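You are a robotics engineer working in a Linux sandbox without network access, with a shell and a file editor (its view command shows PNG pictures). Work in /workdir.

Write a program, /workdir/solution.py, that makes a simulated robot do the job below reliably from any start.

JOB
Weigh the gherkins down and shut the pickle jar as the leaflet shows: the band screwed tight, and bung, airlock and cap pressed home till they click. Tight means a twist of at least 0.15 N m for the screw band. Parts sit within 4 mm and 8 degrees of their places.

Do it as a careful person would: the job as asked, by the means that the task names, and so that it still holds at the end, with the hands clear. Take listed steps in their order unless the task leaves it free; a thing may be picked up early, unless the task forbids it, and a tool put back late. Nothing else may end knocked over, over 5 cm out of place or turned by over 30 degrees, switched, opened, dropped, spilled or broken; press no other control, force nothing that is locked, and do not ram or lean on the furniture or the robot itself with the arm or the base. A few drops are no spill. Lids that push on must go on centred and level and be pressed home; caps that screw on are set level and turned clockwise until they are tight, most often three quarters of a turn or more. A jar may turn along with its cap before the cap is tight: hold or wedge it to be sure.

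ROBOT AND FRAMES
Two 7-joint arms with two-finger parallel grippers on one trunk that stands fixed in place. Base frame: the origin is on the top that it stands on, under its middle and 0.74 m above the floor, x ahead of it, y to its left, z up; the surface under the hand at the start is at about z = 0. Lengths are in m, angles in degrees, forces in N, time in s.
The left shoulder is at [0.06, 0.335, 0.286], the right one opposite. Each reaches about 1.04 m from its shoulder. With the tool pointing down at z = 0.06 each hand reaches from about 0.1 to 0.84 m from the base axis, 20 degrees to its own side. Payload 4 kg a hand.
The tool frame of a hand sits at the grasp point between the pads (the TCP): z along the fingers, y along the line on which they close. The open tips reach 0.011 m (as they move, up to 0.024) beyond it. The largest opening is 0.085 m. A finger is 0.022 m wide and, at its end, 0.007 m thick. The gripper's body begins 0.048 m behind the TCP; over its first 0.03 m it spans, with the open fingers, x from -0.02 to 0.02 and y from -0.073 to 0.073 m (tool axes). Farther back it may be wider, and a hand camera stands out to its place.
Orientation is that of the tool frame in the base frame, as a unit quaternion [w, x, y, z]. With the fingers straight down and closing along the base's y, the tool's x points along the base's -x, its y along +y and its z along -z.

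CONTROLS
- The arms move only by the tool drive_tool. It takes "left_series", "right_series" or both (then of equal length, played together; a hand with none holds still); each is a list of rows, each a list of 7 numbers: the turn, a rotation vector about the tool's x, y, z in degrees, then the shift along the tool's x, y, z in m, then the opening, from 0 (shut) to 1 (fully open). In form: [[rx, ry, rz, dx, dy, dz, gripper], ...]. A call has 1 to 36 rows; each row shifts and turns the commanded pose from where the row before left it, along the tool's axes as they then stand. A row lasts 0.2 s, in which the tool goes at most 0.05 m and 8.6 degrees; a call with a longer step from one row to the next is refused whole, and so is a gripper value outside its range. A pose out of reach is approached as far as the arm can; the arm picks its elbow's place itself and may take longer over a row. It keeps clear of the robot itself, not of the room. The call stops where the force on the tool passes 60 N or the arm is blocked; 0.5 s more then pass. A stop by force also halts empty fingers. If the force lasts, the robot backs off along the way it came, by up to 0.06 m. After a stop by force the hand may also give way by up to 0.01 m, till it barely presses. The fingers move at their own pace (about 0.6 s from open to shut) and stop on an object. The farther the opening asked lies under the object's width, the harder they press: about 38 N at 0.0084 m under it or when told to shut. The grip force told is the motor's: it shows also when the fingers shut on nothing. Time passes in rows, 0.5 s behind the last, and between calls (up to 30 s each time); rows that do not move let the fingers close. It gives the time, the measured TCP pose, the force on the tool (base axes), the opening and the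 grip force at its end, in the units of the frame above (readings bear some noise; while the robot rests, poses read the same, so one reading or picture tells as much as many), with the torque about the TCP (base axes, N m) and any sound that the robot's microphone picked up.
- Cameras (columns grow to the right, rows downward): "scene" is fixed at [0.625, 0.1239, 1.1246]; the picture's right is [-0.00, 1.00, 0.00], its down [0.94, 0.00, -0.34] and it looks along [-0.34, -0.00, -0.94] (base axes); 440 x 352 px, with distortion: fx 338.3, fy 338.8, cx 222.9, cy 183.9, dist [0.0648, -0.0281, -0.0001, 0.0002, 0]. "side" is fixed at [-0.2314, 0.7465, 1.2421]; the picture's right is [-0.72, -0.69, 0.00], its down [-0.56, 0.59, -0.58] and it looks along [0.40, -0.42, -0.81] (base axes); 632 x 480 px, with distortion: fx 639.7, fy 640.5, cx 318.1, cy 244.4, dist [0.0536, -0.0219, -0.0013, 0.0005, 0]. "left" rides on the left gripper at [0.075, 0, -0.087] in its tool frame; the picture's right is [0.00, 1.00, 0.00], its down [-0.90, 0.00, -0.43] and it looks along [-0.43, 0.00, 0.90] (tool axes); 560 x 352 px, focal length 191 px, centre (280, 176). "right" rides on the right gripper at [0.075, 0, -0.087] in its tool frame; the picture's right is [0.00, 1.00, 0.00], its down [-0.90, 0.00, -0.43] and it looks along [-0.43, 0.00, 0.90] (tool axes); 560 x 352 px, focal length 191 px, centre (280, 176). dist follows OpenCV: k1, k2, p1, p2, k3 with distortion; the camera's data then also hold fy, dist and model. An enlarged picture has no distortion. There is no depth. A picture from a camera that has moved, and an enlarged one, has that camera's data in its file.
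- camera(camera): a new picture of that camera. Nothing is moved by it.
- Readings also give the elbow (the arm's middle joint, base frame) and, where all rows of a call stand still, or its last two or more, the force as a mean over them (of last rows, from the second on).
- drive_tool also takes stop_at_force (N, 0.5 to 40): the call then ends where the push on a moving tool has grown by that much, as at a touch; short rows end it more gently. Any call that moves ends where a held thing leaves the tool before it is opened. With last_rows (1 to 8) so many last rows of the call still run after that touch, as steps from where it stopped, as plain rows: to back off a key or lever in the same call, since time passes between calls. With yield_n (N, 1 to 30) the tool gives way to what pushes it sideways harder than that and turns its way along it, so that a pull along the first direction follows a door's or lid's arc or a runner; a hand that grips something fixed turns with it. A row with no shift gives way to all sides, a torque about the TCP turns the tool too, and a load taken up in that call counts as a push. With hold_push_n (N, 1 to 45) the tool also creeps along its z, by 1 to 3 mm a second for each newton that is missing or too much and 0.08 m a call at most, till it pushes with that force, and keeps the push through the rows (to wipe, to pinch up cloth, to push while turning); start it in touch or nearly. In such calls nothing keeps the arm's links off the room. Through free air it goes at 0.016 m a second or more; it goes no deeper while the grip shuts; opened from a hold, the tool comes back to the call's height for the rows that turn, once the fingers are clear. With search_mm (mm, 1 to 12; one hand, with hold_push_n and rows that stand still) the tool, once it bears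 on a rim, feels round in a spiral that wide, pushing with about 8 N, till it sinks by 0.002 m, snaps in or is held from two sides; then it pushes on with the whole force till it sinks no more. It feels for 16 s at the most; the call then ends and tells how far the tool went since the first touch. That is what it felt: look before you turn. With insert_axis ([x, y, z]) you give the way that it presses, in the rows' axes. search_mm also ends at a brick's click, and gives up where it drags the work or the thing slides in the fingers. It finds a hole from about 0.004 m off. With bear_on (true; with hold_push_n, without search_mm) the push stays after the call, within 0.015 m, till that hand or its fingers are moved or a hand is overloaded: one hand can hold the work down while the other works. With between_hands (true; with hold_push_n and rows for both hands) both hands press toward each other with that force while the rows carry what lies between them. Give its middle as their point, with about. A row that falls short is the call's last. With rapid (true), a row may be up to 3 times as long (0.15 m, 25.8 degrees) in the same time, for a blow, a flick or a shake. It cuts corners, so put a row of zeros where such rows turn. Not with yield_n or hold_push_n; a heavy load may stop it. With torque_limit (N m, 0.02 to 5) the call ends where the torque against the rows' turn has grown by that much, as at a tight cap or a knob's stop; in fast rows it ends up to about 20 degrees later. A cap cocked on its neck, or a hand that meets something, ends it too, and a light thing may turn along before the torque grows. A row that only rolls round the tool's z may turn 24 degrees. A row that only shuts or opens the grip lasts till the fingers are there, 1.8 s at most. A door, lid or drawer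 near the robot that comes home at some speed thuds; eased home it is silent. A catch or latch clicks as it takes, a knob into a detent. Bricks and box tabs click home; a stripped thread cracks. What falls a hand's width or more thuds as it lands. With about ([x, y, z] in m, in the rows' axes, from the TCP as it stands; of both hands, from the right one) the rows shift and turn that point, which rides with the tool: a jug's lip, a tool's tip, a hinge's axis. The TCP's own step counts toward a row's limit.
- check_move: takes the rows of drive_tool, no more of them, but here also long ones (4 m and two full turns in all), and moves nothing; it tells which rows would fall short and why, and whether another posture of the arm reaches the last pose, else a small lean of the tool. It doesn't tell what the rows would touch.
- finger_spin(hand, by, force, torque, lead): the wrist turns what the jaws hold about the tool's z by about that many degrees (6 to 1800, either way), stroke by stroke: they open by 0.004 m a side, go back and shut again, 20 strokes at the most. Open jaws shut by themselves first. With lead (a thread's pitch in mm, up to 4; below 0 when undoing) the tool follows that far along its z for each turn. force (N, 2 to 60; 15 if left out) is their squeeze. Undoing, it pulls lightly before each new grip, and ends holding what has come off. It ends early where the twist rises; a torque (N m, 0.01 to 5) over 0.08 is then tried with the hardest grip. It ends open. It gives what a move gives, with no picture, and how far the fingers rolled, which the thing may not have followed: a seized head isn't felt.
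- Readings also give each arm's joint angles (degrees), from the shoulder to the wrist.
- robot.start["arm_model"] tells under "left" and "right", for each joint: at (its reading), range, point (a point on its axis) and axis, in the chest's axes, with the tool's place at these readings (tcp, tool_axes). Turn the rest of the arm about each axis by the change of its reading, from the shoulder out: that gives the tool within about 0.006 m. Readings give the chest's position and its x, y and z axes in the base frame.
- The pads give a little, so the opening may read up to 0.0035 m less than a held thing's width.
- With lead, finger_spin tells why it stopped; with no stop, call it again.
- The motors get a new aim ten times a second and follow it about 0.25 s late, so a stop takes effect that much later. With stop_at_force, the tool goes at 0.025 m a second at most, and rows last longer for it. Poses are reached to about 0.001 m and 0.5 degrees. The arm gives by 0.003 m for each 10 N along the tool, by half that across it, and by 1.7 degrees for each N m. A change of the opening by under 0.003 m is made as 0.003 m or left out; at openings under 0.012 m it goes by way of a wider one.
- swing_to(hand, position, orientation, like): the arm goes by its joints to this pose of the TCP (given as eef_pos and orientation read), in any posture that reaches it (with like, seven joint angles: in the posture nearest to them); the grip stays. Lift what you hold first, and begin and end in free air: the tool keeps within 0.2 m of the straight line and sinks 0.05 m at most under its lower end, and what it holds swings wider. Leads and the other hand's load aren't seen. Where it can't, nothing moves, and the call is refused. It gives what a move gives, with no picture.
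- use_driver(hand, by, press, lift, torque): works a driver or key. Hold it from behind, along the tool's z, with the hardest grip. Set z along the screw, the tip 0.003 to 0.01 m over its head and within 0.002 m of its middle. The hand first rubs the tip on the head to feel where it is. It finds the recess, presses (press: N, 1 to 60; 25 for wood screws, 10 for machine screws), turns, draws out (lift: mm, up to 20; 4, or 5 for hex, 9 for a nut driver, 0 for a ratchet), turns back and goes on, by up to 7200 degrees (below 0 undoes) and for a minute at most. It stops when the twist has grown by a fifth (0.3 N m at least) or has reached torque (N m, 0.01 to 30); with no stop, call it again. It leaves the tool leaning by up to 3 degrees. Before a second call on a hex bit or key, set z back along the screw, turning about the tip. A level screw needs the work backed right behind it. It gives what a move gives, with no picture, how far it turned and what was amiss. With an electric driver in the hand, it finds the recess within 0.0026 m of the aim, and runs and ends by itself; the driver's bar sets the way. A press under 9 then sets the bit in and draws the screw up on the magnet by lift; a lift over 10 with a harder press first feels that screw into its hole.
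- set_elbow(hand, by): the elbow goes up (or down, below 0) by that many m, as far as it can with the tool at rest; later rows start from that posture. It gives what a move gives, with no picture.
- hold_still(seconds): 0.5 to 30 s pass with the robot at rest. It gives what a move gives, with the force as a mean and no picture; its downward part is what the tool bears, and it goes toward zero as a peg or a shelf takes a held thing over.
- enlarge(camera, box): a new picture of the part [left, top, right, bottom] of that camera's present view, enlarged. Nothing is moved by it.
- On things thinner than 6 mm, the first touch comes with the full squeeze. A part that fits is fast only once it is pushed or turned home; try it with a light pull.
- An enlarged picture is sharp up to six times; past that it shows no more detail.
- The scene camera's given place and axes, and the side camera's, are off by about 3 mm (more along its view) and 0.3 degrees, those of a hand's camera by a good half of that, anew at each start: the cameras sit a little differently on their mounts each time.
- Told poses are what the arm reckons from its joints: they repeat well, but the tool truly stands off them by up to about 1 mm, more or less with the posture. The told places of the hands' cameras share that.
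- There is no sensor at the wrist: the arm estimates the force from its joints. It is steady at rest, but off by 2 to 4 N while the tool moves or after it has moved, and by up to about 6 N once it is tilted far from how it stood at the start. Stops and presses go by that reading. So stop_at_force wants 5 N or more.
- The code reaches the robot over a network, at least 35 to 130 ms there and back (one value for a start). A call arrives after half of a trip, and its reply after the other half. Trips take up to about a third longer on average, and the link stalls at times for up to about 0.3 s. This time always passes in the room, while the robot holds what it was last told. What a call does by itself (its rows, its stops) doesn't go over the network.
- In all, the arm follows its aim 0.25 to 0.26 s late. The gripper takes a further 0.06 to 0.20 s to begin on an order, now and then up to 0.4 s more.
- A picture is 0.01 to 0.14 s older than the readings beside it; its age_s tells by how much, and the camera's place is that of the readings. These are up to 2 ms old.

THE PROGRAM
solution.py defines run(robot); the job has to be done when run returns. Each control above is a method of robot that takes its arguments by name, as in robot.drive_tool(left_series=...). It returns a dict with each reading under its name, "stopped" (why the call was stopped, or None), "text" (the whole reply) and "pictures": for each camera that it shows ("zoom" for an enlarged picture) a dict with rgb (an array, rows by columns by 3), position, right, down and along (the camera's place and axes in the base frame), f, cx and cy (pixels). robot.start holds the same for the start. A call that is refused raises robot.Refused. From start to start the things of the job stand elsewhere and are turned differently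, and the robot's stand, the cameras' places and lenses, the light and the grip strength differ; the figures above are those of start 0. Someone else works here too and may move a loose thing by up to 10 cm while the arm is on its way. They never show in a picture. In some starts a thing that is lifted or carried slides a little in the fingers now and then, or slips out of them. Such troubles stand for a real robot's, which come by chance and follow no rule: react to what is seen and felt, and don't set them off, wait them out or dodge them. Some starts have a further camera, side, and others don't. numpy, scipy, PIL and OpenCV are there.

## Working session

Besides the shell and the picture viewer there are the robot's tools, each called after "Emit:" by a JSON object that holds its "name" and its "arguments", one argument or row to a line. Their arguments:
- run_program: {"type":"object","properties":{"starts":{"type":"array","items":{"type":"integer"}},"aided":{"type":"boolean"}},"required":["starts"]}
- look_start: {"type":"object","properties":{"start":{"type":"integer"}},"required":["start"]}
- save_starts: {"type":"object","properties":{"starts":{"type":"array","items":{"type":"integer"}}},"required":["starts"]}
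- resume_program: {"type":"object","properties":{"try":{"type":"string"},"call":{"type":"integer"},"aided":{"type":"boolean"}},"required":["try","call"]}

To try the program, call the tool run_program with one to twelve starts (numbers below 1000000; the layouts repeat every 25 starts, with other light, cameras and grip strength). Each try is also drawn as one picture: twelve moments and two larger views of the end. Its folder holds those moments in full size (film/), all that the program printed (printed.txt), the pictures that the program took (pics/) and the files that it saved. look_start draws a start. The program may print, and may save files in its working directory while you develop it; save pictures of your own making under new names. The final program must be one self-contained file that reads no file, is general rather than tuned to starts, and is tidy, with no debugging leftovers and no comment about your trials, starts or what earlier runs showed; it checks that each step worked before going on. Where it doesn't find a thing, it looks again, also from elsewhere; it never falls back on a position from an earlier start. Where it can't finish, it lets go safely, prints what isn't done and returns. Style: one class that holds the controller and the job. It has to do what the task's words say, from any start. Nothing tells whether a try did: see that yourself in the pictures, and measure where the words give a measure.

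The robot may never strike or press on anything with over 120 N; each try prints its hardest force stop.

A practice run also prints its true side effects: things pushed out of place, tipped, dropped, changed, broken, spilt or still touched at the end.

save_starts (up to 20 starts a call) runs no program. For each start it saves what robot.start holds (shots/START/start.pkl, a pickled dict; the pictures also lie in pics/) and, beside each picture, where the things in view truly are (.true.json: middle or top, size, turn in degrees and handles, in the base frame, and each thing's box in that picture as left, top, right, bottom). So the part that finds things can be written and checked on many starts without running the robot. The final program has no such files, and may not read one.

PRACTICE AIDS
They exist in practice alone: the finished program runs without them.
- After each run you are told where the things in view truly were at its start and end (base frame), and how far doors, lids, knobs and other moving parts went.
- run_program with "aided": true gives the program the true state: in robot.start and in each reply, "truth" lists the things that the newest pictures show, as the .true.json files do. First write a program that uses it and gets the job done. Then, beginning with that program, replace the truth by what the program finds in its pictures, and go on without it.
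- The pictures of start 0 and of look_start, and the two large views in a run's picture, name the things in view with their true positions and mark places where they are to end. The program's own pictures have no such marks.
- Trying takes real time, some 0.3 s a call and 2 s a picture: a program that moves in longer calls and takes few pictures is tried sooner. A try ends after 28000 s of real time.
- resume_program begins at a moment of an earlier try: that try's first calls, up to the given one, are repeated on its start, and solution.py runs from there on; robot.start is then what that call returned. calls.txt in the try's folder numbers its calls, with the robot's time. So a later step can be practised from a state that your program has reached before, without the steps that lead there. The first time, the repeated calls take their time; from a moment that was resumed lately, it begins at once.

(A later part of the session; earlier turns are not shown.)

```bash
cd /workdir; cat dev/wrap.py; cat dev/build.sh; cat dev/exp.sh; cat src/d_vision.py
```

```text
# ======== DEV ONLY
import sys, json, time, traceback, pickle
from PIL import Image
_out=sys.stdout; _log=open('log.txt','w',buffering=1)
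np.set_printoptions(precision=1,suppress=True,linewidth=200)
J=PickleJarJob; D=SimpleNamespace(n=0,pic=0,truth={},job=None,depth=0,t0=time.process_time(),start={})
NAMES={'pressing grid':'grid','rubber seal':'seal','jar lid':'lid','screw band':'band','rubber bung':'bung','airlock cup':'cup','airlock float':'float','airlock cap':'cap','seal holder':'cross','airlock holder':'rack','pickle jar':'jar','leaflet':'leaflet','marble weight':'weight'}
def L(*a): print(f"{D.n:4d}",' '*D.depth,*a,file=_log)
def P(p): return 'None' if p is None else f"({p[0,3]*1e3:.1f},{p[1,3]*1e3:.1f},{p[2,3]*1e3:.1f} y{heading(p[:,0]):.0f} t{lean(p):.1f})"
def TR(k): return ' '.join(f"T({t['centre'][0]*1e3:.0f},{t['centre'][1]*1e3:.0f},{t['centre'][2]*1e3:.0f} f{t['foot_top_z'][0]*1e3:.0f} y{t['yaw']:.0f} t{t['tilt']})" for t in D.truth.get(k,[]))
def F(x):
    if isinstance(x,np.ndarray) and x.shape==(4,4): return P(x)
    if isinstance(x,(float,np.floating)): return f"{x:.4g}"
    if isinstance(x,tuple): return '('+','.join(map(F,x))+')'
    if isinstance(x,(str,int,bool,np.bool_,np.integer,type(None))): return str(x)
    return '.'
_call=J.call
def call(s,control,**a):
    D.job=s
    try: r=_call(s,control,**a)
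    except s.robot.Refused as e: D.n+=1; L('REFUSED',control,str(e)[:200]); raise
    D.n+=1
    if r.get('truth') and control in('enlarge','camera'):
        D.truth={}
        for t in r['truth']: D.truth.setdefault(NAMES[t['name']],[]).append(t)
    ex=[l[:150] for l in r['text'].split('\n') if not l.startswith(('left','right','chest','t:','taken','stopped in row')) and 'of its own' not in l and control!='enlarge']
    if r['stopped'] and 'as much as was asked' not in r['stopped']: ex.append(r['stopped'][:200])
    if ex: L('  >>',control,ex)
    if control=='enlarge':
        D.pic=D.n; pic=r['pictures']['zoom']; Image.fromarray(pic['rgb']).save(f'v{D.n}.png',compress_level=1)
        json.dump({**{k:(v.tolist() if hasattr(v,'tolist') else v) for k,v in pic.items() if k!='rgb'},'tool':{h:s.tool(h).tolist() for h in HANDS},'q':{h:s.joints(h).tolist() for h in HANDS},'w':{h:s.readings[h+'_opening'] for h in HANDS},'cal':s.camera_error[a['camera']].tolist(),'truth':r.get('truth'),'held':s.held and [s.held.name,s.held.pose.tolist()],'built':{k:v.tolist() for k,v in s.built.items()},'loose':{k:v.tolist() for k,v in s.loose.items()}},open(f'v{D.n}.json','w'))
    if control in('drive_tool','swing_to'):
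        h=a.get('hand') or [k for k in a if k.endswith('series')][0][:-7]
        L('   .',control[:5],h[0],P(s.tool(h)),'F',s.force(h),'w%.1f'%(s.readings[h+'_opening']*1e3),'STOP' if r['stopped'] else '',np.round(s.joints(h)).astype(int) if control=='swing_to' else 'Mz%.2f'%s.readings[h+'_wrist_torque'][2])
    return r
J.call=call
_fit=fit
def fit(views,model,frame,doubt):
    m,su=_fit(views,model,frame,doubt); L('   f v%d'%D.pic,doubt,'su %.2f'%su,between(frame,m@frame)*[1e3,1e3,1e3,1,1,1]); return m,su
def hook(name,after=None):
    f=getattr(J,name)
    def g(s,*a,**k):
        if name in('fit_part','tighten'): pickle.dump({k:v for k,v in vars(s).items() if k not in('robot','readings')},open(f'state{D.n}.pkl','wb'))
        if name in('fit_part','pick','lower','search','put_aside','press','tighten','twist'): L('{',name,*map(F,a))
        D.depth+=1
        try: r=f(s,*a,**k)
        finally: D.depth-=1
        L('=',name,*[x for x in a if isinstance(x,str)],'->',F(r),after(s,*a) if after else ''); return r
    setattr(J,name,g)
for n in('fit_part','pick','lower','put_aside','press','tighten','twist','close_on','calibrate','plan','sits'): hook(n)
hook('survey',lambda s:' '.join(k+P(v) for k,v in {**s.built,**s.loose}.items()))
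hook('search',lambda s,n,w:P(s.loose[n]))
hook('measure',lambda s,h,n:P(s.loose[n])+TR(kind_of(n)))
hook('measure_hold',lambda s:s.held.name+P(s.tool(s.held.hand)@s.held.pose)+TR(kind_of(s.held.name)))
hook('sight',lambda s,*a:P(s.built['jar'])+TR('jar'))
hook('inspect',lambda s,h,n,e:TR(kind_of(n)))
hook('feel',lambda s,*a,**k:P(s.tool(s.held.hand)@s.held.pose) if s.held else '')
_cand=J.candidates
def cand(s,views,name,*a):
    r=_cand(s,views,name,*a); L('   c',name,[(round(sc,2),np.round(p[:2,3]*1e3).tolist()) for sc,p in r[:2]]); return r
J.candidates=cand
_route=J.route
def route(s,h,q):
    r=_route(s,h,q)
    if r is None: L('NO ROUTE',h,s.joints(h),q,s.clearance(h)(np.array([s.joints(h),q]))*1e3)
    return r
J.route=route
def run(robot):
    job=J(robot)
    try: job.run()
    except Exception: traceback.print_exc(file=_log); print(traceback.format_exc()[-500:])
    L('END',job.done,'t',job.readings['t'],'cpu',time.process_time()-D.t0)
#!/bin/bash
cd /workdir; cat src/[a-e]_*.py > solution.py; [ "$1" = dev ] && cat dev/wrap.py >> solution.py; python3 -c "
import ast;ast.parse(open('solution.py').read())"; wc -l solution.py
#!/bin/bash
# exp.sh statefile [experiment.py] : dev build that restores a saved job state; without experiment it goes on with the job
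cd /workdir; dev/build.sh dev >/dev/null
python3 - "$1" >> solution.py <<'P'
import sys,base64,re
print("STATE=%r"%base64.b64encode(open(sys.argv[1],'rb').read()))
print('''
import base64
def restore(robot):
    j=J(robot); vars(j).update(pickle.loads(base64.b64decode(STATE))); D.job=j
    for k in [k for k in j.readings if 0]: pass
    return j
def truth(j,*ks,cam='scene'):
    r=j.robot.camera(camera=cam); D.n+=1
    for t in r['truth']:
        if NAMES[t['name']] in ks: print('  T',NAMES[t['name']],t['centre'],t['yaw'],t['tilt'],t['foot_top_z'])
def run(robot):
    job=restore(robot)
    def work():
        for name in STEPS:
            if name in job.done: continue
            if name not in job.built: job.fit_part(name)
            if name=='band': job.tighten()
            job.done.append(name)
    job.work=work
    try: job.run()
    except Exception: traceback.print_exc(file=_log); print(traceback.format_exc()[-500:])
    L('END',job.done,'t',job.readings['t'],'cpu',time.process_time()-D.t0)
''')
P
[ -n "$2" ] && cat "$2" >> solution.py; python3 -c "import ast;ast.parse(open('solution.py').read())"


# ---------------------------------------------------------------- seeing
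# A model is a list of (shape, pose).

def make_view(picture, correction):
    """A picture with its camera, a smoothed grey scale for each colour and its log colour ratios."""
    pose = shift(*picture["position"])
    pose[:3, :3] = np.array([picture["right"], picture["down"], picture["along"]]).T
    rgb = np.asarray(picture["rgb"], np.float32)
    smooth = cv2.GaussianBlur(rgb, (0, 0), 1.0) + 8
    red, green, blue = np.moveaxis(smooth, -1, 0)
    bright = smooth.max(2)
    return SimpleNamespace(
        pose=pose @ correction, size=rgb.shape[1::-1], clear=np.ones_like(bright),
        lens=np.array([[picture["f"], 0, picture["cx"] - 0.5], [0, picture["f"], picture["cy"] - 0.5], [0, 0, 1]]),
        tone=cv2.GaussianBlur(16 * np.sqrt(rgb), (0, 0), 0.9),
        colour=np.log(np.dstack([red / green, blue / green, bright / np.median(bright)])))


def project(view, points):
    seen = apply(np.linalg.inv(view.pose), points) @ view.lens.T
    return seen[..., :2] / np.maximum(seen[..., 2:], 0.001)


def paint(size, polygons):
    mask = np.zeros(size[::-1], np.float32)
    for polygon in np.round(16 * np.clip(polygons, -20000, 20000)).astype(np.int32):
        cv2.fillConvexPoly(mask, polygon, 1.0, shift=4)
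    return mask


def cover(view, model):
    """Mask of the pixels that a model takes up."""
    quads = np.concatenate([apply(pose, shape.quads) for shape, pose in model] + [np.zeros((0, 4, 3))])
    ahead = (apply(np.linalg.inv(view.pose), quads)[..., 2] > 0.01).all(1)
    return paint(view.size, project(view, quads[ahead]))


def without(view, model, margin=3):
    """The same view with a model's pixels left out."""
    blocked = cv2.dilate(cover(view, model), np.ones((2 * margin + 1,) * 2))
    return SimpleNamespace(**{**vars(view), "clear": view.clear * (1 - blocked)})


def heightened(view):
    """The same view with enough contrast to show clear plastic."""
    warmth = cv2.GaussianBlur(view.colour[..., 0] - view.colour[..., 1], (0, 0), 0.8)
    return SimpleNamespace(**{**vars(view), "tone": np.dstack([2.5 * view.tone, 900 * warmth])})


def sample(image, pixels):
    """Values of an image at rows of points; zero outside it."""
    return cv2.remap(image, np.clip(pixels, -9, 9999).astype(np.float32), None, cv2.INTER_LINEAR)


def likeness(view, kind):
    """How well each pixel fits a thing's colour, from 0 to 1. The clear cup only greys the table round about."""
    if kind == "cup":
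        warmth = np.clip(128 + 200 * (view.colour[..., 0] - view.colour[..., 1]), 0, 255).astype(np.uint8)
        window = 2 * int(min(0.06 * view.lens[0, 0] / view.pose[2, 3], 120)) + 1
        greying = (warmth.astype(np.float32) - cv2.medianBlur(warmth, window)) / 200
        return np.clip(np.minimum(greying / 0.08, (0.4 - greying) / 0.1), 0, 1)
    *typical, hue_spread, light_spread = COLOURS[kind]
    off = (view.colour - typical) / [hue_spread, hue_spread, light_spread]
    return np.exp(-0.5 * (off ** 2).sum(2)).astype(np.float32)


def hidden(eye, points, model):
    """Which points lie behind the opaque shapes of a model."""
    rays = points - eye
    behind = np.zeros(len(points), bool)
    for shape, pose in model:
        if shape.glass:
            continue
        quads, normals = apply(pose, shape.quads) - eye, shape.normals @ np.linalg.inv(pose[:3, :3])
        height = (quads[:, 0] * normals).sum(1)
        quads, normals, height = quads[height < 0], normals[height < 0], height[height < 0]
        crossing = height / np.minimum(rays @ normals.T, -1e-12)
        hit = crossing < 1 - 0.6 * MM / np.linalg.norm(rays, axis=1, keepdims=True)
        for i in range(4):
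            hit &= rays @ np.cross(quads[:, i - 1], quads[:, i]).T <= 1e-15
        behind |= hit.any(1)
    return behind


def visible_edges(view, model):
    """Points on the edges that the camera sees, their normals in the picture, and weights."""
    eye = view.pose[:3, 3]
    ends, weights = [], []
    for shape, pose in model:
        facing = ((apply(np.linalg.inv(pose), eye) - shape.quads[:, 0]) * shape.normals).sum(1) > 0
        first, second = facing[shape.edges[:, 2]], facing[shape.edges[:, 3]]
        chosen = (first != second) | (shape.crease & (first | shape.glass))
        ends.append(apply(pose, shape.corners[shape.edges[chosen, :2]]))
        weights.append(np.where(first != second, 1.0, 0.4)[chosen])
    ends, weights = np.concatenate(ends), np.concatenate(weights)
    along = np.diff(project(view, ends), axis=1)[:, 0]
    length = np.clip(np.linalg.norm(along, axis=1), 1e-6, 600)
    total = np.cumsum(length)
    marks = np.arange(0, total[-1], max(4.0, total[-1] / 1600))
    edge = np.searchsorted(total, marks)
    points = ends[edge, 1] + ((total[edge] - marks) / length[edge])[:, None] * (ends[edge, 0] - ends[edge, 1])
    normals = along[edge, ::-1] * [1, -1] / (np.linalg.norm(along[edge], axis=1, keepdims=True) + 1e-9)
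    pixels, weights = project(view, points), weights[edge]
    keep = sample(view.clear, pixels[None])[0] > 0.99
    keep[keep] = ~hidden(eye, points[keep], model)
    outline = keep & (weights == 1)
    if outline.any():
        keep &= outline | (cKDTree(pixels[outline]).query(pixels)[0] > 4)
    return points[keep], normals[keep], weights[keep]


def edge_profiles(view, pixels, normals, reach):
    """Edge strength across each normal, pixel by pixel, and how clearly that edge runs the right way."""
    steps = pixels[:, None] + np.arange(-reach - 1, reach + 2)[:, None] * normals[:, None]
    sideways = normals[:, None, ::-1] * [1.5, -1.5]
    rows = [sample(view.tone, steps + side * sideways) for side in (-1, 0, 1)]
    middle = sum(rows) / 3
    seen = sample(cv2.erode(view.clear, np.ones((5, 5)), borderValue=0), steps)[:, 1:-1] > 0.99
    across = seen * np.linalg.norm(middle[:, 2:] - middle[:, :-2], axis=2) / 2
    aslant = np.linalg.norm(rows[2] - rows[0], axis=2)[:, 1:-1] / 3
    return across, np.maximum(across - 1.5 * aslant, 0) / (across + 3)


def nearest_edges(strength, clarity, width):
    """For each profile, the offset of the best edge near its middle, and how clear that edge is."""
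    offsets = np.arange(strength.shape[1]) - strength.shape[1] // 2
    peak = (strength >= np.roll(strength, 1, 1)) & (strength > np.roll(strength, -1, 1))
    peak[:, [0, -1]] = False
    merit = peak * clarity * strength ** 0.25 * np.exp(-0.5 * (offsets / width) ** 2)
    row, best = np.arange(len(merit)), np.clip(merit.argmax(1), 1, len(offsets) - 2)
    before, top, after = (strength[row, best + i] for i in (-1, 0, 1))
    fine = np.clip(0.5 * (before - after) / np.minimum(before - 2 * top + after, -1e-6), -0.5, 0.5)
    return offsets[best] + fine, (peak * clarity)[row, best]


def fit(views, model, frame, doubt):
    """The motion that lays a model's edges on those of the pictures, and the share of them found.

    doubt gives how far the model may be off along (in millimetres) and about the axes of frame. A random
    search that narrows step by step finds the right edges, and least squares then settle on them.
    """
    doubt = np.array(doubt, float) * ([MM] * 3 + [1] * 3)
    random = np.random.default_rng(0)
    state, support = np.zeros(6), 0.0

    def motion(value):
        return frame @ screw(value * doubt) @ np.linalg.inv(frame)

    for spread in (1.0, 0.4, 0.0, 0.0):
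        moved = motion(state)
        nudges = [motion(state + 0.01 * unit) @ np.linalg.inv(moved) for unit in np.eye(6)]
        edges, slope, weights = [], [], []
        for view in views:
            points, normals, weight = visible_edges(view, [(shape, moved @ pose) for shape, pose in model])
            if len(points) >= 20:
                pixels = project(view, points)
                edges.append((view, pixels, normals))
                weights.append(weight)
                slope.append(np.stack([((project(view, apply(nudge, points)) - pixels) * normals).sum(1) / 0.01
                                       for nudge in nudges], 1))
        if not edges:
            return moved, 0.0
        slope, weights = np.concatenate(slope), np.concatenate(weights)
        typical = spread * np.sqrt((slope ** 2).sum(1).mean())
        reach = int(np.clip(4 * typical, 5, 120))
        strength, clarity = np.concatenate([edge_profiles(*edge, reach) for edge in edges], 1).astype(np.float32)
        step = np.zeros(6)
        if spread:
            scatter = spread * np.eye(6)
            for blur in np.geomspace(max(typical / 5, 1), 1, 7):
                soft = cv2.GaussianBlur(clarity, (2 * int(3 * blur) + 1, 1), blur) * np.sqrt(blur)
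                tries = step + random.normal(size=(600, 6)) @ scatter.T
                landing = np.clip(np.round(tries @ slope.T).astype(int) + reach, 0, 2 * reach)
                score = soft[np.arange(len(slope)), landing] @ weights / weights.sum()
                best = tries[np.argsort(0.004 * ((state + tries) ** 2).sum(1) - score)[:30]]
                step = best[:8].mean(0)
                scatter = np.linalg.cholesky(1.5 * np.cov(best.T) + 1e-5 * np.eye(6))
        else:
            offset, clear = nearest_edges(strength, clarity, 2.0)
            for _ in range(8):
                miss = offset - slope @ step
                trust = 0.2 * weights * clear / (1 + (miss / 0.8) ** 2)
                step += np.linalg.solve(slope.T @ (trust[:, None] * slope) + np.eye(6),
                                        slope.T @ (trust * miss) - state - step)
            support = ((clear > 0.15) & (np.abs(offset - slope @ step) < 1.5)) @ weights / weights.sum()
        state = state + step
    return motion(state), support


def direction_field(image):
    """Edges as vectors at twice their angle, so that both signs of an edge count alike, and their power."""
    dx, dy = (cv2.Sobel(image, cv2.CV_32F, *order, scale=0.125).reshape(*image.shape[:2], -1)
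              for order in ((1, 0), (0, 1)))
    return np.dstack([(dx * dx - dy * dy).sum(2), (2 * dx * dy).sum(2)]), (dx * dx + dy * dy).sum(2)


def from_above(views, kind, corner, size, pitch, height):
    """Edge directions, colour likeness and the number of views, over a level plane."""
    total = np.zeros((size[1], size[0], 4), np.float32)
    plane = np.array([[pitch, 0, corner[0]], [0, pitch, corner[1]], [0, 0, height], [0, 0, 1]])
    for view in views:
        mapping = view.lens @ np.linalg.inv(view.pose)[:3] @ plane
        tone, like, seen = (cv2.warpPerspective(layer, mapping, size, flags=cv2.INTER_LINEAR | cv2.WARP_INVERSE_MAP)
                            for layer in (view.tone, likeness(view, kind), view.clear))
        depth = mapping[2, 0] * np.arange(size[0]) + mapping[2, 1] * np.arange(size[1])[:, None] + mapping[2, 2]
        seen = cv2.erode(seen, np.ones((5, 5))) * (depth > 0.02)
        field, power = direction_field(cv2.GaussianBlur(tone, (0, 0), 1.0))
        total += np.dstack([field / (power + 4)[..., None], like, np.ones_like(like)]) * seen[..., None]
    total[..., :3] /= np.maximum(total[..., 3:], 1)
    return cv2.split(total)


def match(layer, stamp):
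    return cv2.filter2D(layer, -1, stamp, borderType=cv2.BORDER_CONSTANT)


def spot(views, kind, rest, middle, half, pitch, floor=0.0):
    """Likely places of a thing that rests in one way, best first, as (score, pose).

    The pictures are laid flat on the level of its outline, and outline and colour are matched there.
    """
    pose, level, period = rest
    size = tuple(int(2 * extent / pitch) for extent in half)
    corner = np.array(middle[:2]) - half
    *field, like, _ = from_above(views, kind, corner, size, pitch, floor + level)
    quads = apply(pose, (BRINE if kind == "jar" else SHAPES[kind]).quads)
    radius = int(np.linalg.norm(quads[..., :2], axis=2).max() / pitch) + 6
    best, turn = np.zeros(size[::-1], np.float32), np.zeros(size[::-1])
    for yaw in np.arange(0, period, min(np.degrees(4 / radius) + 1, 10)) if period else [0]:
        stamp = paint((2 * radius + 1,) * 2, apply(rot(2, yaw), quads)[..., :2] / pitch + radius)
        edges, power = direction_field(cv2.GaussianBlur(stamp, (0, 0), 1.2))
        line_score = sum(match(field[i], edges[..., i] / power.sum()) for i in (0, 1))
        around = cv2.dilate(stamp, np.ones((11, 11))) - cv2.dilate(stamp, np.ones((5, 5)))
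        fill_score = match(like, stamp / stamp.sum() - 0.7 * around / around.sum())
        score = np.maximum(line_score, 0) * np.sqrt(np.maximum(fill_score, 0))
        turn[score > best] = yaw
        best = np.maximum(best, score)
    found = []
    for _ in range(4):
        row, column = np.unravel_index(best.argmax(), best.shape)
        place = shift(*(corner + pitch * np.array([column, row])), floor)
        found.append((float(best[row, column]), place @ rot(2, turn[row, column]) @ pose))
        cv2.circle(best, (int(column), int(row)), int(0.7 * radius), 0, -1)
    return found


def spot_leaflet(views):
    """Score and pose of the leaflet: a leaning sheet with paper colour within its outline and none around it."""
    pitch, corner, size, radius = 0.008, np.array([0.0, -0.7]), (140, 175), 38
    across = np.arange(-0.256, 0.26, 0.004)
    levels = []
    for up in (-0.025, 0.02, 0.08, 0.15, 0.22, 0.275, 0.32):
        points = apply(LEAFLET_FACE, np.c_[across, 0 * across + up, 0 * across])
        inside = (np.abs(across) < 0.21) & (0 < up < 0.297)
        like = from_above(views, "leaflet", corner, size, pitch, max(points[0, 2], 0))[2]
        levels.append((points, np.where(inside, 1.0, -1.5), like))
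    best = (0.0, np.eye(4))
    for yaw in range(0, 360, 3):
        score = 0
        for points, votes, like in levels:
            stamp = np.zeros((2 * radius + 1,) * 2, np.float32)
            columns, rows = np.round(apply(rot(2, yaw), points)[:, :2] / pitch + radius).astype(int).T
            np.add.at(stamp, (rows, columns), votes / (4 * len(across)))
            score = score + match(like, stamp)
        row, column = np.unravel_index(score.argmax(), score.shape)
        if score[row, column] > best[0]:
            best = (float(score[row, column]), shift(*(corner + pitch * np.array([column, row]))) @ rot(2, yaw))
    return best


def gherkin_heading(view, jar):
    """Direction in which the gherkins lie at the surface of the brine."""
    size, pitch = 160, 0.0005
    along, across, *_ = from_above([view], "jar", jar[:2, 3] - size * pitch / 2, (size, size), pitch, 0.126)
    inside = cv2.circle(np.zeros((size, size), np.uint8), (size // 2, size // 2), size // 2, 1, -1) > 0
    field = along[inside] + 1j * across[inside]
    mean = field.sum()
    for _ in range(5):
        mean = (field * np.exp(-0.5 * (np.angle(field / mean) / 0.5) ** 2)).sum()
    return np.degrees(np.angle(mean)) / 2 + 90
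```

Emit:
{"name": "run_program", "arguments": {
  "starts": [0,1],
  "aided": true
}}

```text
start 0: the program ran to its end; ended at 427 s after 252 calls; force stops 0; side effects: none; picture: runs/030_start0/film.png
truly, at the start (base frame, m): pressing grid middle [0.203, 0.29, 0.018], turned 108.0 degrees; marble weight middle [0.522, 0.323, 0.016], turned -157.0 degrees; marble weight middle [0.287, 0.504, 0.016], turned 6.0 degrees; rubber seal middle [0.162, -0.144, 0.002], turned 178.0 degrees; jar lid middle [0.479, -0.124, 0.013], turned 178.0 degrees; airlock float middle [0.194, 0.18, 0.022], turned 2.0 degrees; screw band middle [0.359, -0.322, 0.023], turned -98.0 degrees; rubber bung middle [0.485, 0.158, 0.011], turned -22.0 degrees; airlock cup middle [0.392, 0.485, 0.018], turned -101.0 degrees; airlock cap middle [0.184, 0.085, 0.012], turned -88.0 degrees; pickle jar middle [0.34, 0.1, 0.088], turned -90.0 degrees; seal holder middle [0.285, -0.07, 0.006], turned -45.0 degrees; leaflet middle [0.68, -0.001, 0.133], turned -94.0 degrees; airlock holder middle [0.43, 0.27, 0.01], turned -90.0 degrees
truly, at the end (base frame, m): pressing grid middle [0.337, 0.115, 0.144], turned 98.0 degrees; marble weight middle [0.343, 0.09, 0.146], turned -76.0 degrees; marble weight middle [0.335, 0.141, 0.146], turned 97.0 degrees; rubber seal middle [0.338, 0.115, 0.174], turned -170.0 degrees; jar lid middle [0.479, -0.124, 0.013], turned 178.0 degrees; airlock float middle [0.194, 0.18, 0.022], turned 2.0 degrees; screw band middle [0.359, -0.322, 0.023], turned -98.0 degrees; rubber bung middle [0.485, 0.158, 0.011], turned -22.0 degrees; airlock cup middle [0.392, 0.485, 0.018], turned -101.0 degrees; airlock cap middle [0.184, 0.085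, 0.012], turned -88.0 degrees
Stopped: the seal was not found
Not done: seal, lid, band, bung, cup, float, cap

start 1: the program ran to its end; ended at 808 s after 529 calls; force stops 0; side effects: none; picture: runs/030_start1/film.png
truly, at the start (base frame, m): pressing grid middle [0.312, 0.506, 0.018], turned -46.0 degrees; marble weight middle [0.524, 0.259, 0.016], turned 73.0 degrees; marble weight middle [0.189, 0.209, 0.016], turned 34.0 degrees; rubber seal middle [0.224, -0.184, 0.009], turned 79.0 degrees; jar lid middle [0.487, -0.096, 0.013], turned -89.0 degrees; airlock float middle [0.457, 0.359, 0.022], turned -6.0 degrees; screw band middle [0.454, -0.404, 0.023], turned -33.0 degrees; rubber bung middle [0.507, 0.099, 0.011], turned 124.0 degrees; airlock cup middle [0.194, 0.069, 0.018], turned 154.0 degrees; airlock cap middle [0.309, 0.267, 0.012], turned -12.0 degrees; pickle jar middle [0.34, 0.0, 0.088], turned -90.0 degrees; airlock holder middle [0.43, 0.17, 0.01], turned -90.0 degrees; seal holder middle [0.27, -0.162, 0.006], turned -69.0 degrees; leaflet middle [0.683, -0.024, 0.133], turned -87.0 degrees
truly, at the end (base frame, m): pressing grid middle [0.349, 0.005, 0.144], turned -115.0 degrees; marble weight middle [0.347, -0.023, 0.146], turned -96.0 degrees; marble weight middle [0.354, 0.031, 0.146], turned 80.0 degrees; rubber seal middle [0.349, 0.006, 0.174], turned 133.0 degrees; jar lid middle [0.348, 0.007, 0.18], turned -99.0 degrees; airlock float middle [0.348, 0.008, 0.235], turned -53.0 degrees; screw band middle [0.348, 0.006, 0.181], turned -16.0 degrees; rubber bung middle [0.348, 0.007, 0.191], turned 86.0 degrees; airlock cup middle [0.348, 0.007, 0.217], turned -135.0 degrees; airlock cap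 middle [0.348, 0.007, 0.251], turned -32.0 degrees
The gherkins are weighed down and the jar is shut.
```

```bash
cd /workdir; grep -v "   \. \|   c \|   f v" runs/030_start0/log.txt | cut -c1-220 | head -120
```

```text
   7   = calibrate left -> True 
  18   = calibrate right -> True 
  43  = survey -> None jar(340.0,100.0,0.0 y0 t0.0) leaflet(688.0,-4.0,0.0 y-93 t0.0) band(360.0,-322.0,0.0 y84 t0.0) seal(162.0,-144.0,0.0 y0 t0.0) cap(184.0,86.0,0.0 y0 t0.0) rack(430.0,270.0,0.0 y89 t0.0) cross(284.0,
  43  { fit_part grid
  43   { pick grid
  43    = plan grid -> (17.2,right,356) 
  44    NO ROUTE right [ 42.8  11.2   0.7  86.7 -23.3  61.7  51.2] [77.2 54.9  0.  54.3  0.  70.8 32.2] [218.1  12. ]
  44    = plan grid -> (17.35,right,333) 
  45    NO ROUTE right [ 42.8  11.2   0.7  86.7 -23.3  61.7  51.2] [77.2 54.9  0.  54.3  0.  70.8 47.2] [218.1  22.8]
  45    = plan grid -> (17.17,left,260) 
  50    = measure left grid -> True (201.9,290.1,-0.3 y0 t0.2)T(203,290,18 f0 y108 t0)
  50    = plan grid -> (16.02,left,260) 
  54     = feel left -> 0.0007447 
  55    = close_on left -> True 
  58    = measure_hold -> True grid(202.5,290.3,29.9 y0 t0.2)T(203,290,48 f30 y108 t0)
  58   = pick grid -> True 
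  58   { lower grid
  62    = sight -> True (340.3,99.8,0.0 y0 t0.0)T(340,100,88 f0 y-90 t0)
  65    = measure_hold -> True grid(340.2,99.9,200.1 y-15 t0.2)T(341,99,218 f200 y93 t0)
  69    = feel left -> 0.002201 (340.9,98.8,125.9 y-15 t0.2)
  69   = lower grid -> True 
  75    = sight -> True (340.0,99.8,0.0 y0 t0.0)T(340,100,88 f0 y-90 t0)
  75   = inspect left grid -> (341.4,98.8,126.3 y-15 t0.2) T(342,99,144 f126 y94 t0)
  75   = sits grid -> True 
  75  = fit_part grid -> None 
  75  { fit_part weight 1
  75   { pick weight 1
  75    = plan weight 1 -> (2.19,left,34) 
  80    = measure left weight 1 -> True (546.8,333.1,-0.1 y-157 t0.1)T(522,323,16 f0 y-157 t0) T(287,504,16 f0 y6 t0)
  80    = plan weight 1 -> (2.325,left,34) 
  84     = feel left -> 0.0003786 
  85    = close_on left -> True 
  88    = measure_hold -> True weight 1(546.4,333.5,30.0 y-157 t0.5)T(522,323,46 f30 y-157 t0) T(287,504,16 f0 y6 t0)
  88   = pick weight 1 -> True 
  88   { lower weight 1
  92    = sight -> True (340.3,99.7,0.0 y0 t0.0)T(340,100,88 f0 y-90 t0)
  95    = measure_hold -> True weight 1(341.7,97.8,199.6 y-88 t0.2)T(343,71,216 f200 y-88 t0) T(287,504,16 f0 y6 t0)
 101    = feel left -> 0.001778 (341.9,97.3,129.7 y-87 t0.2)
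 101   = lower weight 1 -> True 
 107    = sight -> True (340.2,99.6,0.0 y0 t0.0)T(340,100,88 f0 y-90 t0)
 107   = inspect left weight 1 -> (342.6,100.0,128.8 y-87 t0.5) T(343,74,146 f130 y-87 t0) T(287,504,16 f0 y6 t0)
 107   = sits weight 1 -> True 
 107  = fit_part weight 1 -> None 
 107  { fit_part weight 2
 107   { pick weight 2
 107    = plan weight 2 -> (10.03,left,11) 
 112    = measure left weight 2 -> True (260.5,500.6,-0.0 y6 t0.0)T(343,74,146 f130 y-87 t0) T(287,504,16 f0 y6 t0)
 112    = plan weight 2 -> (9.909,left,11) 
 116     = feel left -> 0.001545 
 117    = close_on left -> True 
 120    = measure_hold -> True weight 2(260.8,502.0,27.5 y6 t1.5)T(343,74,146 f130 y-87 t0) T(287,504,46 f30 y6 t1)
 120   = pick weight 2 -> True 
 120   { lower weight 2
 125    = sight -> True (340.4,99.5,0.0 y0 t0.0)T(340,100,88 f0 y-90 t0)
 128    = measure_hold -> True weight 2(342.1,99.2,200.3 y93 t1.0)T(343,74,146 f130 y-87 t0) T(341,126,218 f200 y93 t2)
 134    = feel left -> 0.0006229 (341.2,99.6,128.4 y93 t0.2)
 134   = lower weight 2 -> True 
 140    = sight -> True (340.4,99.9,0.0 y0 t0.0)T(340,100,88 f0 y-90 t0)
 140   = inspect left weight 2 -> (342.6,98.7,131.4 y93 t0.2) T(343,70,146 f130 y-86 t0) T(340,125,146 f130 y93 t0)
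 140   = sits weight 2 -> True 
 140  = fit_part weight 2 -> None 
 140  { fit_part seal
 140   { pick seal
 140    = plan seal -> (5.048,left,195) 
 145    = measure left seal -> True (161.6,-144.0,-0.1 y0 t0.3)T(162,-144,2 f0 y178 t0)
 145    = plan seal -> (4.882,left,195) 
 149     = feel left -> 0.001286 
 150    = close_on left -> True 
 153    = measure_hold -> True seal(162.0,-144.8,30.1 y0 t0.3)T(162,-145,33 f30 y178 t0)
 153   = pick seal -> True 
 153   { lower seal
 156    = sight -> True (340.4,99.6,0.0 y0 t0.0)T(340,100,88 f0 y-90 t0)
 160    = measure_hold -> True seal(339.8,100.3,200.2 y0 t0.2)T(340,100,203 f200 y178 t0)
 167    = feel left -> 0.004063 (340.3,99.8,173.9 y-0 t0.3)
 167   = lower seal -> True 
 173    = sight -> True (339.5,96.1,0.0 y0 t0.0)T(340,100,88 f0 y-90 t0)
 173   = inspect left seal -> (340.4,99.4,172.3 y-0 t0.3) T(340,100,174 f172 y178 t0)
 173   = sits seal -> False 
 173   { pick seal
 173    = plan seal -> (0.2405,left,195) 
 177    = measure left seal -> True (340.5,99.4,171.9 y-0 t0.4)T(340,100,174 f172 y178 t0)
 177    = plan seal -> (0.317,left,195) 
 181     = feel left -> 0.0009563 
 182    = close_on left -> True 
 185    = measure_hold -> False seal(340.9,98.9,201.9 y0 t0.5)T(338,115,174 f172 y-170 t0)
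 187    = feel left -> 0.002862 (340.5,99.0,175.3 y-0 t0.3)
 189    = plan seal -> (0.219,left,195) 
 193    = measure left seal -> False (340.5,99.4,171.9 y-0 t0.4)T(338,115,174 f172 y-170 t0)
 193    { search seal .
 252  END ['grid', 'weight 1', 'weight 2'] t 427.2 cpu 59.214600808
```

```bash
cd /workdir; grep -v "   \. \|   c \|   f v" runs/030_start1/log.txt | cut -c1-200 | tail -n +4
```

```text
  43  { fit_part grid
  43   { pick grid
  43    = plan grid -> (8.495,left,284) 
  48    = measure left grid -> True (309.7,506.6,-0.2 y-0 t0.2)T(312,506,18 f0 y-46 t0)
  48    = plan grid -> (5.734,left,308) 
  52     = feel left -> 0.0008199 
  53    = close_on left -> True 
  56    = measure_hold -> True grid(310.7,506.2,29.8 y0 t0.2)T(312,506,48 f30 y-46 t0)
  56   = pick grid -> True 
  56   { lower grid
  59    = sight -> True (339.6,1.3,0.0 y0 t0.0)T(340,0,88 f0 y-90 t0)
  62    = measure_hold -> True grid(339.2,1.8,199.8 y-60 t0.2)T(340,1,218 f200 y-106 t0)
  69    = feel left -> 0.002036 (339.4,1.5,126.0 y-60 t0.2)
  69   = lower grid -> True 
  75    = sight -> True (339.8,0.8,0.0 y0 t0.0)T(340,0,88 f0 y-90 t0)
  75   = inspect left grid -> (339.7,1.5,126.1 y-60 t0.4) T(340,0,144 f126 y-106 t0)
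  75   = sits grid -> True 
  75  = fit_part grid -> None 
  75  { fit_part weight 1
  75   { pick weight 1
  75    = plan weight 1 -> (13.73,left,8) 
  80    = measure left weight 1 -> True (166.9,195.0,-0.0 y34 t0.1)T(524,259,16 f0 y73 t0) T(189,209,16 f0 y34 t0)
  80    = plan weight 1 -> (13.41,left,8) 
  84     = feel left -> 0.001237 
  85    = close_on left -> True 
  86      >> drive_tool ['stopped in row 4 (left hand): the held thing left the tool; the commanded pose is now the measured one']
  88    = measure_hold -> False weight 1(167.2,194.9,31.1 y34 t0.1)T(524,259,16 f0 y73 t0) T(189,206,16 f0 y32 t0)
  90    = feel left -> 0.009622 (167.2,195.1,10.9 y34 t0.1)
  92    = plan weight 1 -> (13.39,left,8) 
  96    = measure left weight 1 -> True (163.8,192.5,0.0 y32 t0.3)T(524,259,16 f0 y73 t0) T(187,205,16 f0 y32 t0)
  96    = plan weight 1 -> (13.37,left,8) 
 100     = feel left -> 0.0007962 
 101    = close_on left -> True 
 104    = measure_hold -> True weight 1(163.8,193.6,29.9 y32 t0.3)T(524,259,16 f0 y73 t0) T(187,206,46 f30 y32 t0)
 104   = pick weight 1 -> True 
 104   { lower weight 1
 108    = sight -> True (339.0,0.3,0.0 y0 t0.0)T(340,0,88 f0 y-90 t0)
 111    = measure_hold -> True weight 1(339.7,2.5,199.7 y93 t0.4)T(524,259,16 f0 y73 t0) T(340,29,216 f200 y93 t0)
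 118    = feel left -> 0.00185 (339.0,1.6,129.6 y93 t0.2)
 118   = lower weight 1 -> True 
 124    = sight -> True (339.5,0.1,0.0 y0 t0.0)T(340,0,88 f0 y-90 t0)
 124   = inspect left weight 1 -> (339.9,1.1,130.0 y92 t0.5) T(524,259,16 f0 y73 t0) T(339,27,146 f130 y93 t0)
 124   = sits weight 1 -> True 
 124  = fit_part weight 1 -> None 
 124  { fit_part weight 2
 124   { pick weight 2
 124    = plan weight 2 -> (4.559,left,11) 
 129    = measure left weight 2 -> True (516.3,233.8,0.1 y73 t0.1)T(524,259,16 f0 y73 t0) T(339,27,146 f130 y93 t0)
 129    = plan weight 2 -> (3.565,left,11) 
 133     = feel left -> 0.0006123 
 134    = close_on left -> True 
 137    = measure_hold -> True weight 2(516.4,234.2,29.9 y73 t0.0)T(525,259,46 f30 y73 t0) T(339,27,146 f130 y93 t0)
 137   = pick weight 2 -> True 
 137   { lower weight 2
 140    = sight -> True (341.3,0.0,0.0 y0 t0.0)T(340,0,88 f0 y-90 t0)
 143    = measure_hold -> True weight 2(342.0,0.2,199.8 y-87 t0.6)T(342,-27,216 f200 y-87 t0) T(339,27,146 f130 y93 t0)
 149    = feel left -> 0.002587 (339.8,-0.5,130.1 y-87 t0.3)
 149   = lower weight 2 -> True 
 155    = sight -> True (341.3,0.1,0.0 y0 t0.0)T(340,0,88 f0 y-90 t0)
 155   = inspect left weight 2 -> (341.2,2.2,128.1 y-87 t0.7) T(340,-25,146 f130 y-87 t0) T(339,30,146 f130 y93 t0)
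 155   = sits weight 2 -> True 
 155  = fit_part weight 2 -> None 
 155  { fit_part seal
 155   { pick seal
 155    = plan seal -> (7.804,left,356) 
 160    = measure left seal -> True (225.3,-183.2,7.6 y-0 t6.5)T(224,-184,9 f-3 y79 t7)
 160    = plan seal -> (7.367,left,356) 
 164     = feel left -> 0.0005654 
 165    = close_on left -> True 
 168    = measure_hold -> True seal(226.6,-181.4,38.8 y1 t7.6)T(226,-182,40 f28 y81 t7)
 168   = pick seal -> True 
 168   { lower seal
 172    = sight -> True (340.9,1.2,0.0 y0 t0.0)T(340,0,88 f0 y-90 t0)
 175    = measure_hold -> True seal(340.8,0.8,199.4 y60 t0.1)T(341,0,201 f199 y141 t0)
 180    = feel left -> 0.004602 (340.9,0.7,174.9 y60 t0.3)
 180   = lower seal -> True 
 186    = sight -> True (340.5,1.3,0.0 y0 t0.0)T(340,0,88 f0 y-90 t0)
 186   = inspect left seal -> (340.9,1.4,172.4 y60 t0.5) T(341,0,174 f172 y141 t0)
 186   = sits seal -> True 
 186  = fit_part seal -> None 
 186  { fit_part lid
 186   { pick lid
 186    = plan lid -> (5.02,left,195) 
 191    = measure left lid -> True (488.1,-94.7,-0.1 y-0 t0.1)T(487,-96,13 f0 y-89 t0)
 191    = plan lid -> (4.305,left,218) 
 195     = feel left -> 0.0006498 
 198    = close_on left -> False 
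 198    = plan lid -> (4.238,left,218) 
 202    = measure left lid -> True (497.1,-21.3,0.0 y-0 t0.1)T(497,-22,13 f0 y-92 t0)
 202    = plan lid -> (1.423,left,218) 
 206    = measure left lid -> True (497.0,-21.2,0.1 y-0 t0.2)T(497,-22,13 f0 y-92 t0)
 206    = plan lid -> (1.272,left,218) 
 210     = feel left -> 0.0006252 
 211    = close_on left -> True 
 214    = measure_hold -> True lid(497.7,-21.0,29.3 y-0 t0.5)T(498,-21,42 f30 y-92 t0)
 214   = pick lid -> True 
 214   { lower lid
 218    = sight -> True (339.5,1.2,0.0 y0 t0.0)T(340,0,88 f0 y-90 t0)
 222    = measure_hold -> True lid(339.8,1.8,201.0 y-0 t0.2)T(340,1,214 f201 y-92 t0)
 228    = feel left -> 0.001086 (339.8,0.9,167.0 y-0 t0.2)
 228   = lower lid -> True 
 234   = inspect left lid -> (339.9,1.5,167.0 y-0 t0.3) T(340,0,180 f168 y-92 t0)
 234   = sits lid -> True 
 234  = fit_part lid -> None 
 234  { fit_part band
 234   { pick band
 234    = plan band -> None 
 239    = measure right band -> True (455.1,-404.9,0.1 y147 t0.1)T(454,-404,23 f0 y-33 t0)
 239    = plan band -> (1.401,right,126) 
 243     = feel right -> 0.001047 
 244    = close_on right -> True 
 247    = measure_hold -> True band(454.9,-405.9,29.6 y147 t0.4)T(454,-405,53 f30 y-33 t0)
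 247   = pick band -> True 
 247   { lower band
 251    = sight -> True (340.0,-0.4,0.0 y0 t0.0)T(340,0,88 f0 y-90 t0)
 255    = measure_hold -> True band(342.0,0.1,203.4 y-180 t3.0)T(340,0,225 f197 y0 t4)
 261    = feel right -> 0.002698 (341.1,-0.5,166.0 y-180 t0.5)
 261   = lower band -> True 
 267   = inspect right band -> (340.4,-0.6,164.5 y180 t0.7) T(340,0,188 f165 y0 t0)
 267   = sits band -> True 
 267  = fit_part band -> None 
 267  { tighten
 271    = feel right -> 0.0003195 
 272   = close_on right -> True 
 272   { twist right 120 True
 289   = twist right -> (120,False) 
 295   = inspect right band -> (339.3,-0.9,162.8 y60 t0.4) T(340,0,186 f163 y-120 t0)
 299    = feel right -> 0.0006101 
 300   = close_on right -> True 
 300   { twist right 170 False
 324   = twist right -> (176,False) 
 330   = inspect right band -> (340.8,-2.0,159.4 y-117 t0.6) T(340,0,183 f160 y64 t0)
 334    = feel right -> 0.0006283 
 335   = close_on right -> True 
 335   { twist right 180 False
 349   = twist right -> (81.43,True) 
 358   = inspect right band -> (347.9,4.8,158.8 y160 t0.4) T(348,6,181 f158 y-20 t0)
 358  = tighten -> None 
 358  { fit_part bung
 358   { pick bung
 358    = plan bung -> (4.976,right,356) 
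 362    = measure right bung -> True (505.9,97.9,-0.5 y-0 t0.1)T(507,99,11 f0 y124 t0)
 362    = plan bung -> (4.6,right,356) 
 366     = feel right -> 0.0007092 
 367    = close_on right -> True 
 370    = measure_hold -> True bung(504.9,97.7,29.0 y0 t0.0)T(505,99,41 f30 y115 t1)
 370   = pick bung -> True 
 370   { lower bung
 374    = sight -> True (347.2,5.0,0.0 y-0 t0.0)T(348,6,88 f0 y-101 t0)
 377    = measure_hold -> True bung(346.8,5.1,217.8 y0 t0.3)T(348,6,230 f218 y114 t1)
 383    = feel right -> 0.001442 (346.6,6.0,179.3 y-0 t0.2)
 383   = lower bung -> True 
 385   { press right bung
 390    = feel right -> 0.004062 
 397     = feel right -> 0.0005356 
 398    = close_on right -> True 
 399      >> drive_tool ['heard: snap']
 405    = feel right -> 0.004076 
 408   = press right bung -> True 
 412    = sight -> True (347.0,5.2,0.0 y2 t0.0)T(348,6,88 f0 y-99 t0)
 412   = inspect right bung -> (346.8,5.3,178.9 y-0 t0.5) T(348,6,191 f180 y86 t0)
 412   = sits bung -> True 
 412  = fit_part bung -> None 
 412  { fit_part cup
 412   { pick cup
 412    = plan cup -> (19.24,right,7) 
 418    = measure right cup -> True (171.9,45.3,14.6 y47 t84.4)T(194,69,18 f-11 y154 t84)
 418    = plan cup -> (17.18,right,6) 
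 422    = measure right cup -> True (174.0,44.1,14.7 y47 t84.5)T(194,69,18 f-11 y154 t84)
 422    = plan cup -> (17.76,right,12) 
 426     = feel right -> 0.001167 
 427    = close_on right -> True 
 430    = measure_hold -> True cup(175.8,43.2,45.3 y50 t84.9)T(196,68,48 f21 y155 t85)
 430   = pick cup -> True 
 430   { lower cup
 434    = sight -> True (347.0,3.6,0.0 y2 t0.0)T(348,6,88 f0 y-99 t0)
 438    = measure_hold -> True cup(347.3,3.5,228.5 y-30 t0.3)T(348,5,260 f228 y135 t1)
 442    = feel right -> 0.002614 (346.8,4.6,186.5 y-30 t0.3)
 442   = lower cup -> True 
 444   { press right cup
 450    = feel right -> 0.005547 
 451      >> drive_tool ['heard: snap']
 453   = press right cup -> True 
 457    = sight -> True (347.3,5.8,0.0 y4 t0.0)T(348,6,88 f0 y-97 t0)
 457   = inspect right cup -> (347.9,7.2,186.2 y-30 t1.0) T(348,7,217 f186 y-134 t0)
 457   = sits cup -> True 
 457  = fit_part cup -> None 
 457  { fit_part float
 457   { pick float
 457    = plan float -> None 
 462    = measure left float -> True (456.6,359.8,0.0 y0 t0.1)T(457,359,22 f0 y-6 t0)
 462    = plan float -> (1.005,left,287) 
 466     = feel left -> 0.0002715 
 467    = close_on left -> True 
 470    = measure_hold -> True float(457.0,360.0,30.3 y-0 t0.3)T(457,359,52 f30 y-6 t0)
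 470   = pick float -> True 
 470   { lower float
 474    = sight -> True (347.6,7.4,0.0 y4 t0.0)T(348,6,88 f0 y-97 t0)
 478    = measure_hold -> True float(346.2,9.1,272.4 y-45 t0.6)T(347,8,295 f273 y-51 t1)
 481    = feel left -> 0.002534 (347.6,8.9,213.5 y-45 t0.2)
 481   = lower float -> True 
 487    = sight -> True (347.7,7.4,0.0 y4 t0.0)T(348,6,88 f0 y-97 t0)
 487   = inspect left float -> (347.8,8.9,212.3 y-45 t0.1) T(348,8,235 f213 y-53 t0)
 487   = sits float -> True 
 487  = fit_part float -> None 
 487  { fit_part cap
 487   { pick cap
 487    = plan cap -> (7.604,left,262) 
 492    = measure left cap -> True (308.3,267.4,-0.4 y0 t0.2)T(309,267,12 f0 y-12 t0)
 492    = plan cap -> (7.511,left,262) 
 496     = feel left -> 0.0009291 
 497    = close_on left -> True 
 500    = measure_hold -> True cap(307.8,267.8,29.6 y0 t0.3)T(309,267,42 f30 y-12 t0)
 500   = pick cap -> True 
 500   { lower cap
 504    = sight -> True (347.7,7.4,0.0 y4 t0.0)T(348,6,88 f0 y-97 t0)
 508    = measure_hold -> True cap(347.4,8.7,272.8 y-30 t0.3)T(348,8,285 f274 y-31 t0)
 514    = feel left -> 0.001971 (347.5,8.5,239.5 y-30 t0.4)
 514   = lower cap -> True 
 516   { press left cap
 521    = feel left -> 0.00496 
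 522      >> drive_tool ['heard: snap']
 524   = press left cap -> True 
 528    = sight -> True (347.9,7.5,0.0 y4 t0.0)T(348,6,88 f0 y-97 t0)
 528   = inspect left cap -> (347.5,7.9,238.1 y-30 t0.8) T(348,7,251 f240 y-32 t0)
 528   = sits cap -> True 
 528  = fit_part cap -> None 
 529  END ['grid', 'weight 1', 'weight 2', 'seal', 'lid', 'band', 'bung', 'cup', 'float', 'cap'] t 808.0 cpu 67.40989721999999
```

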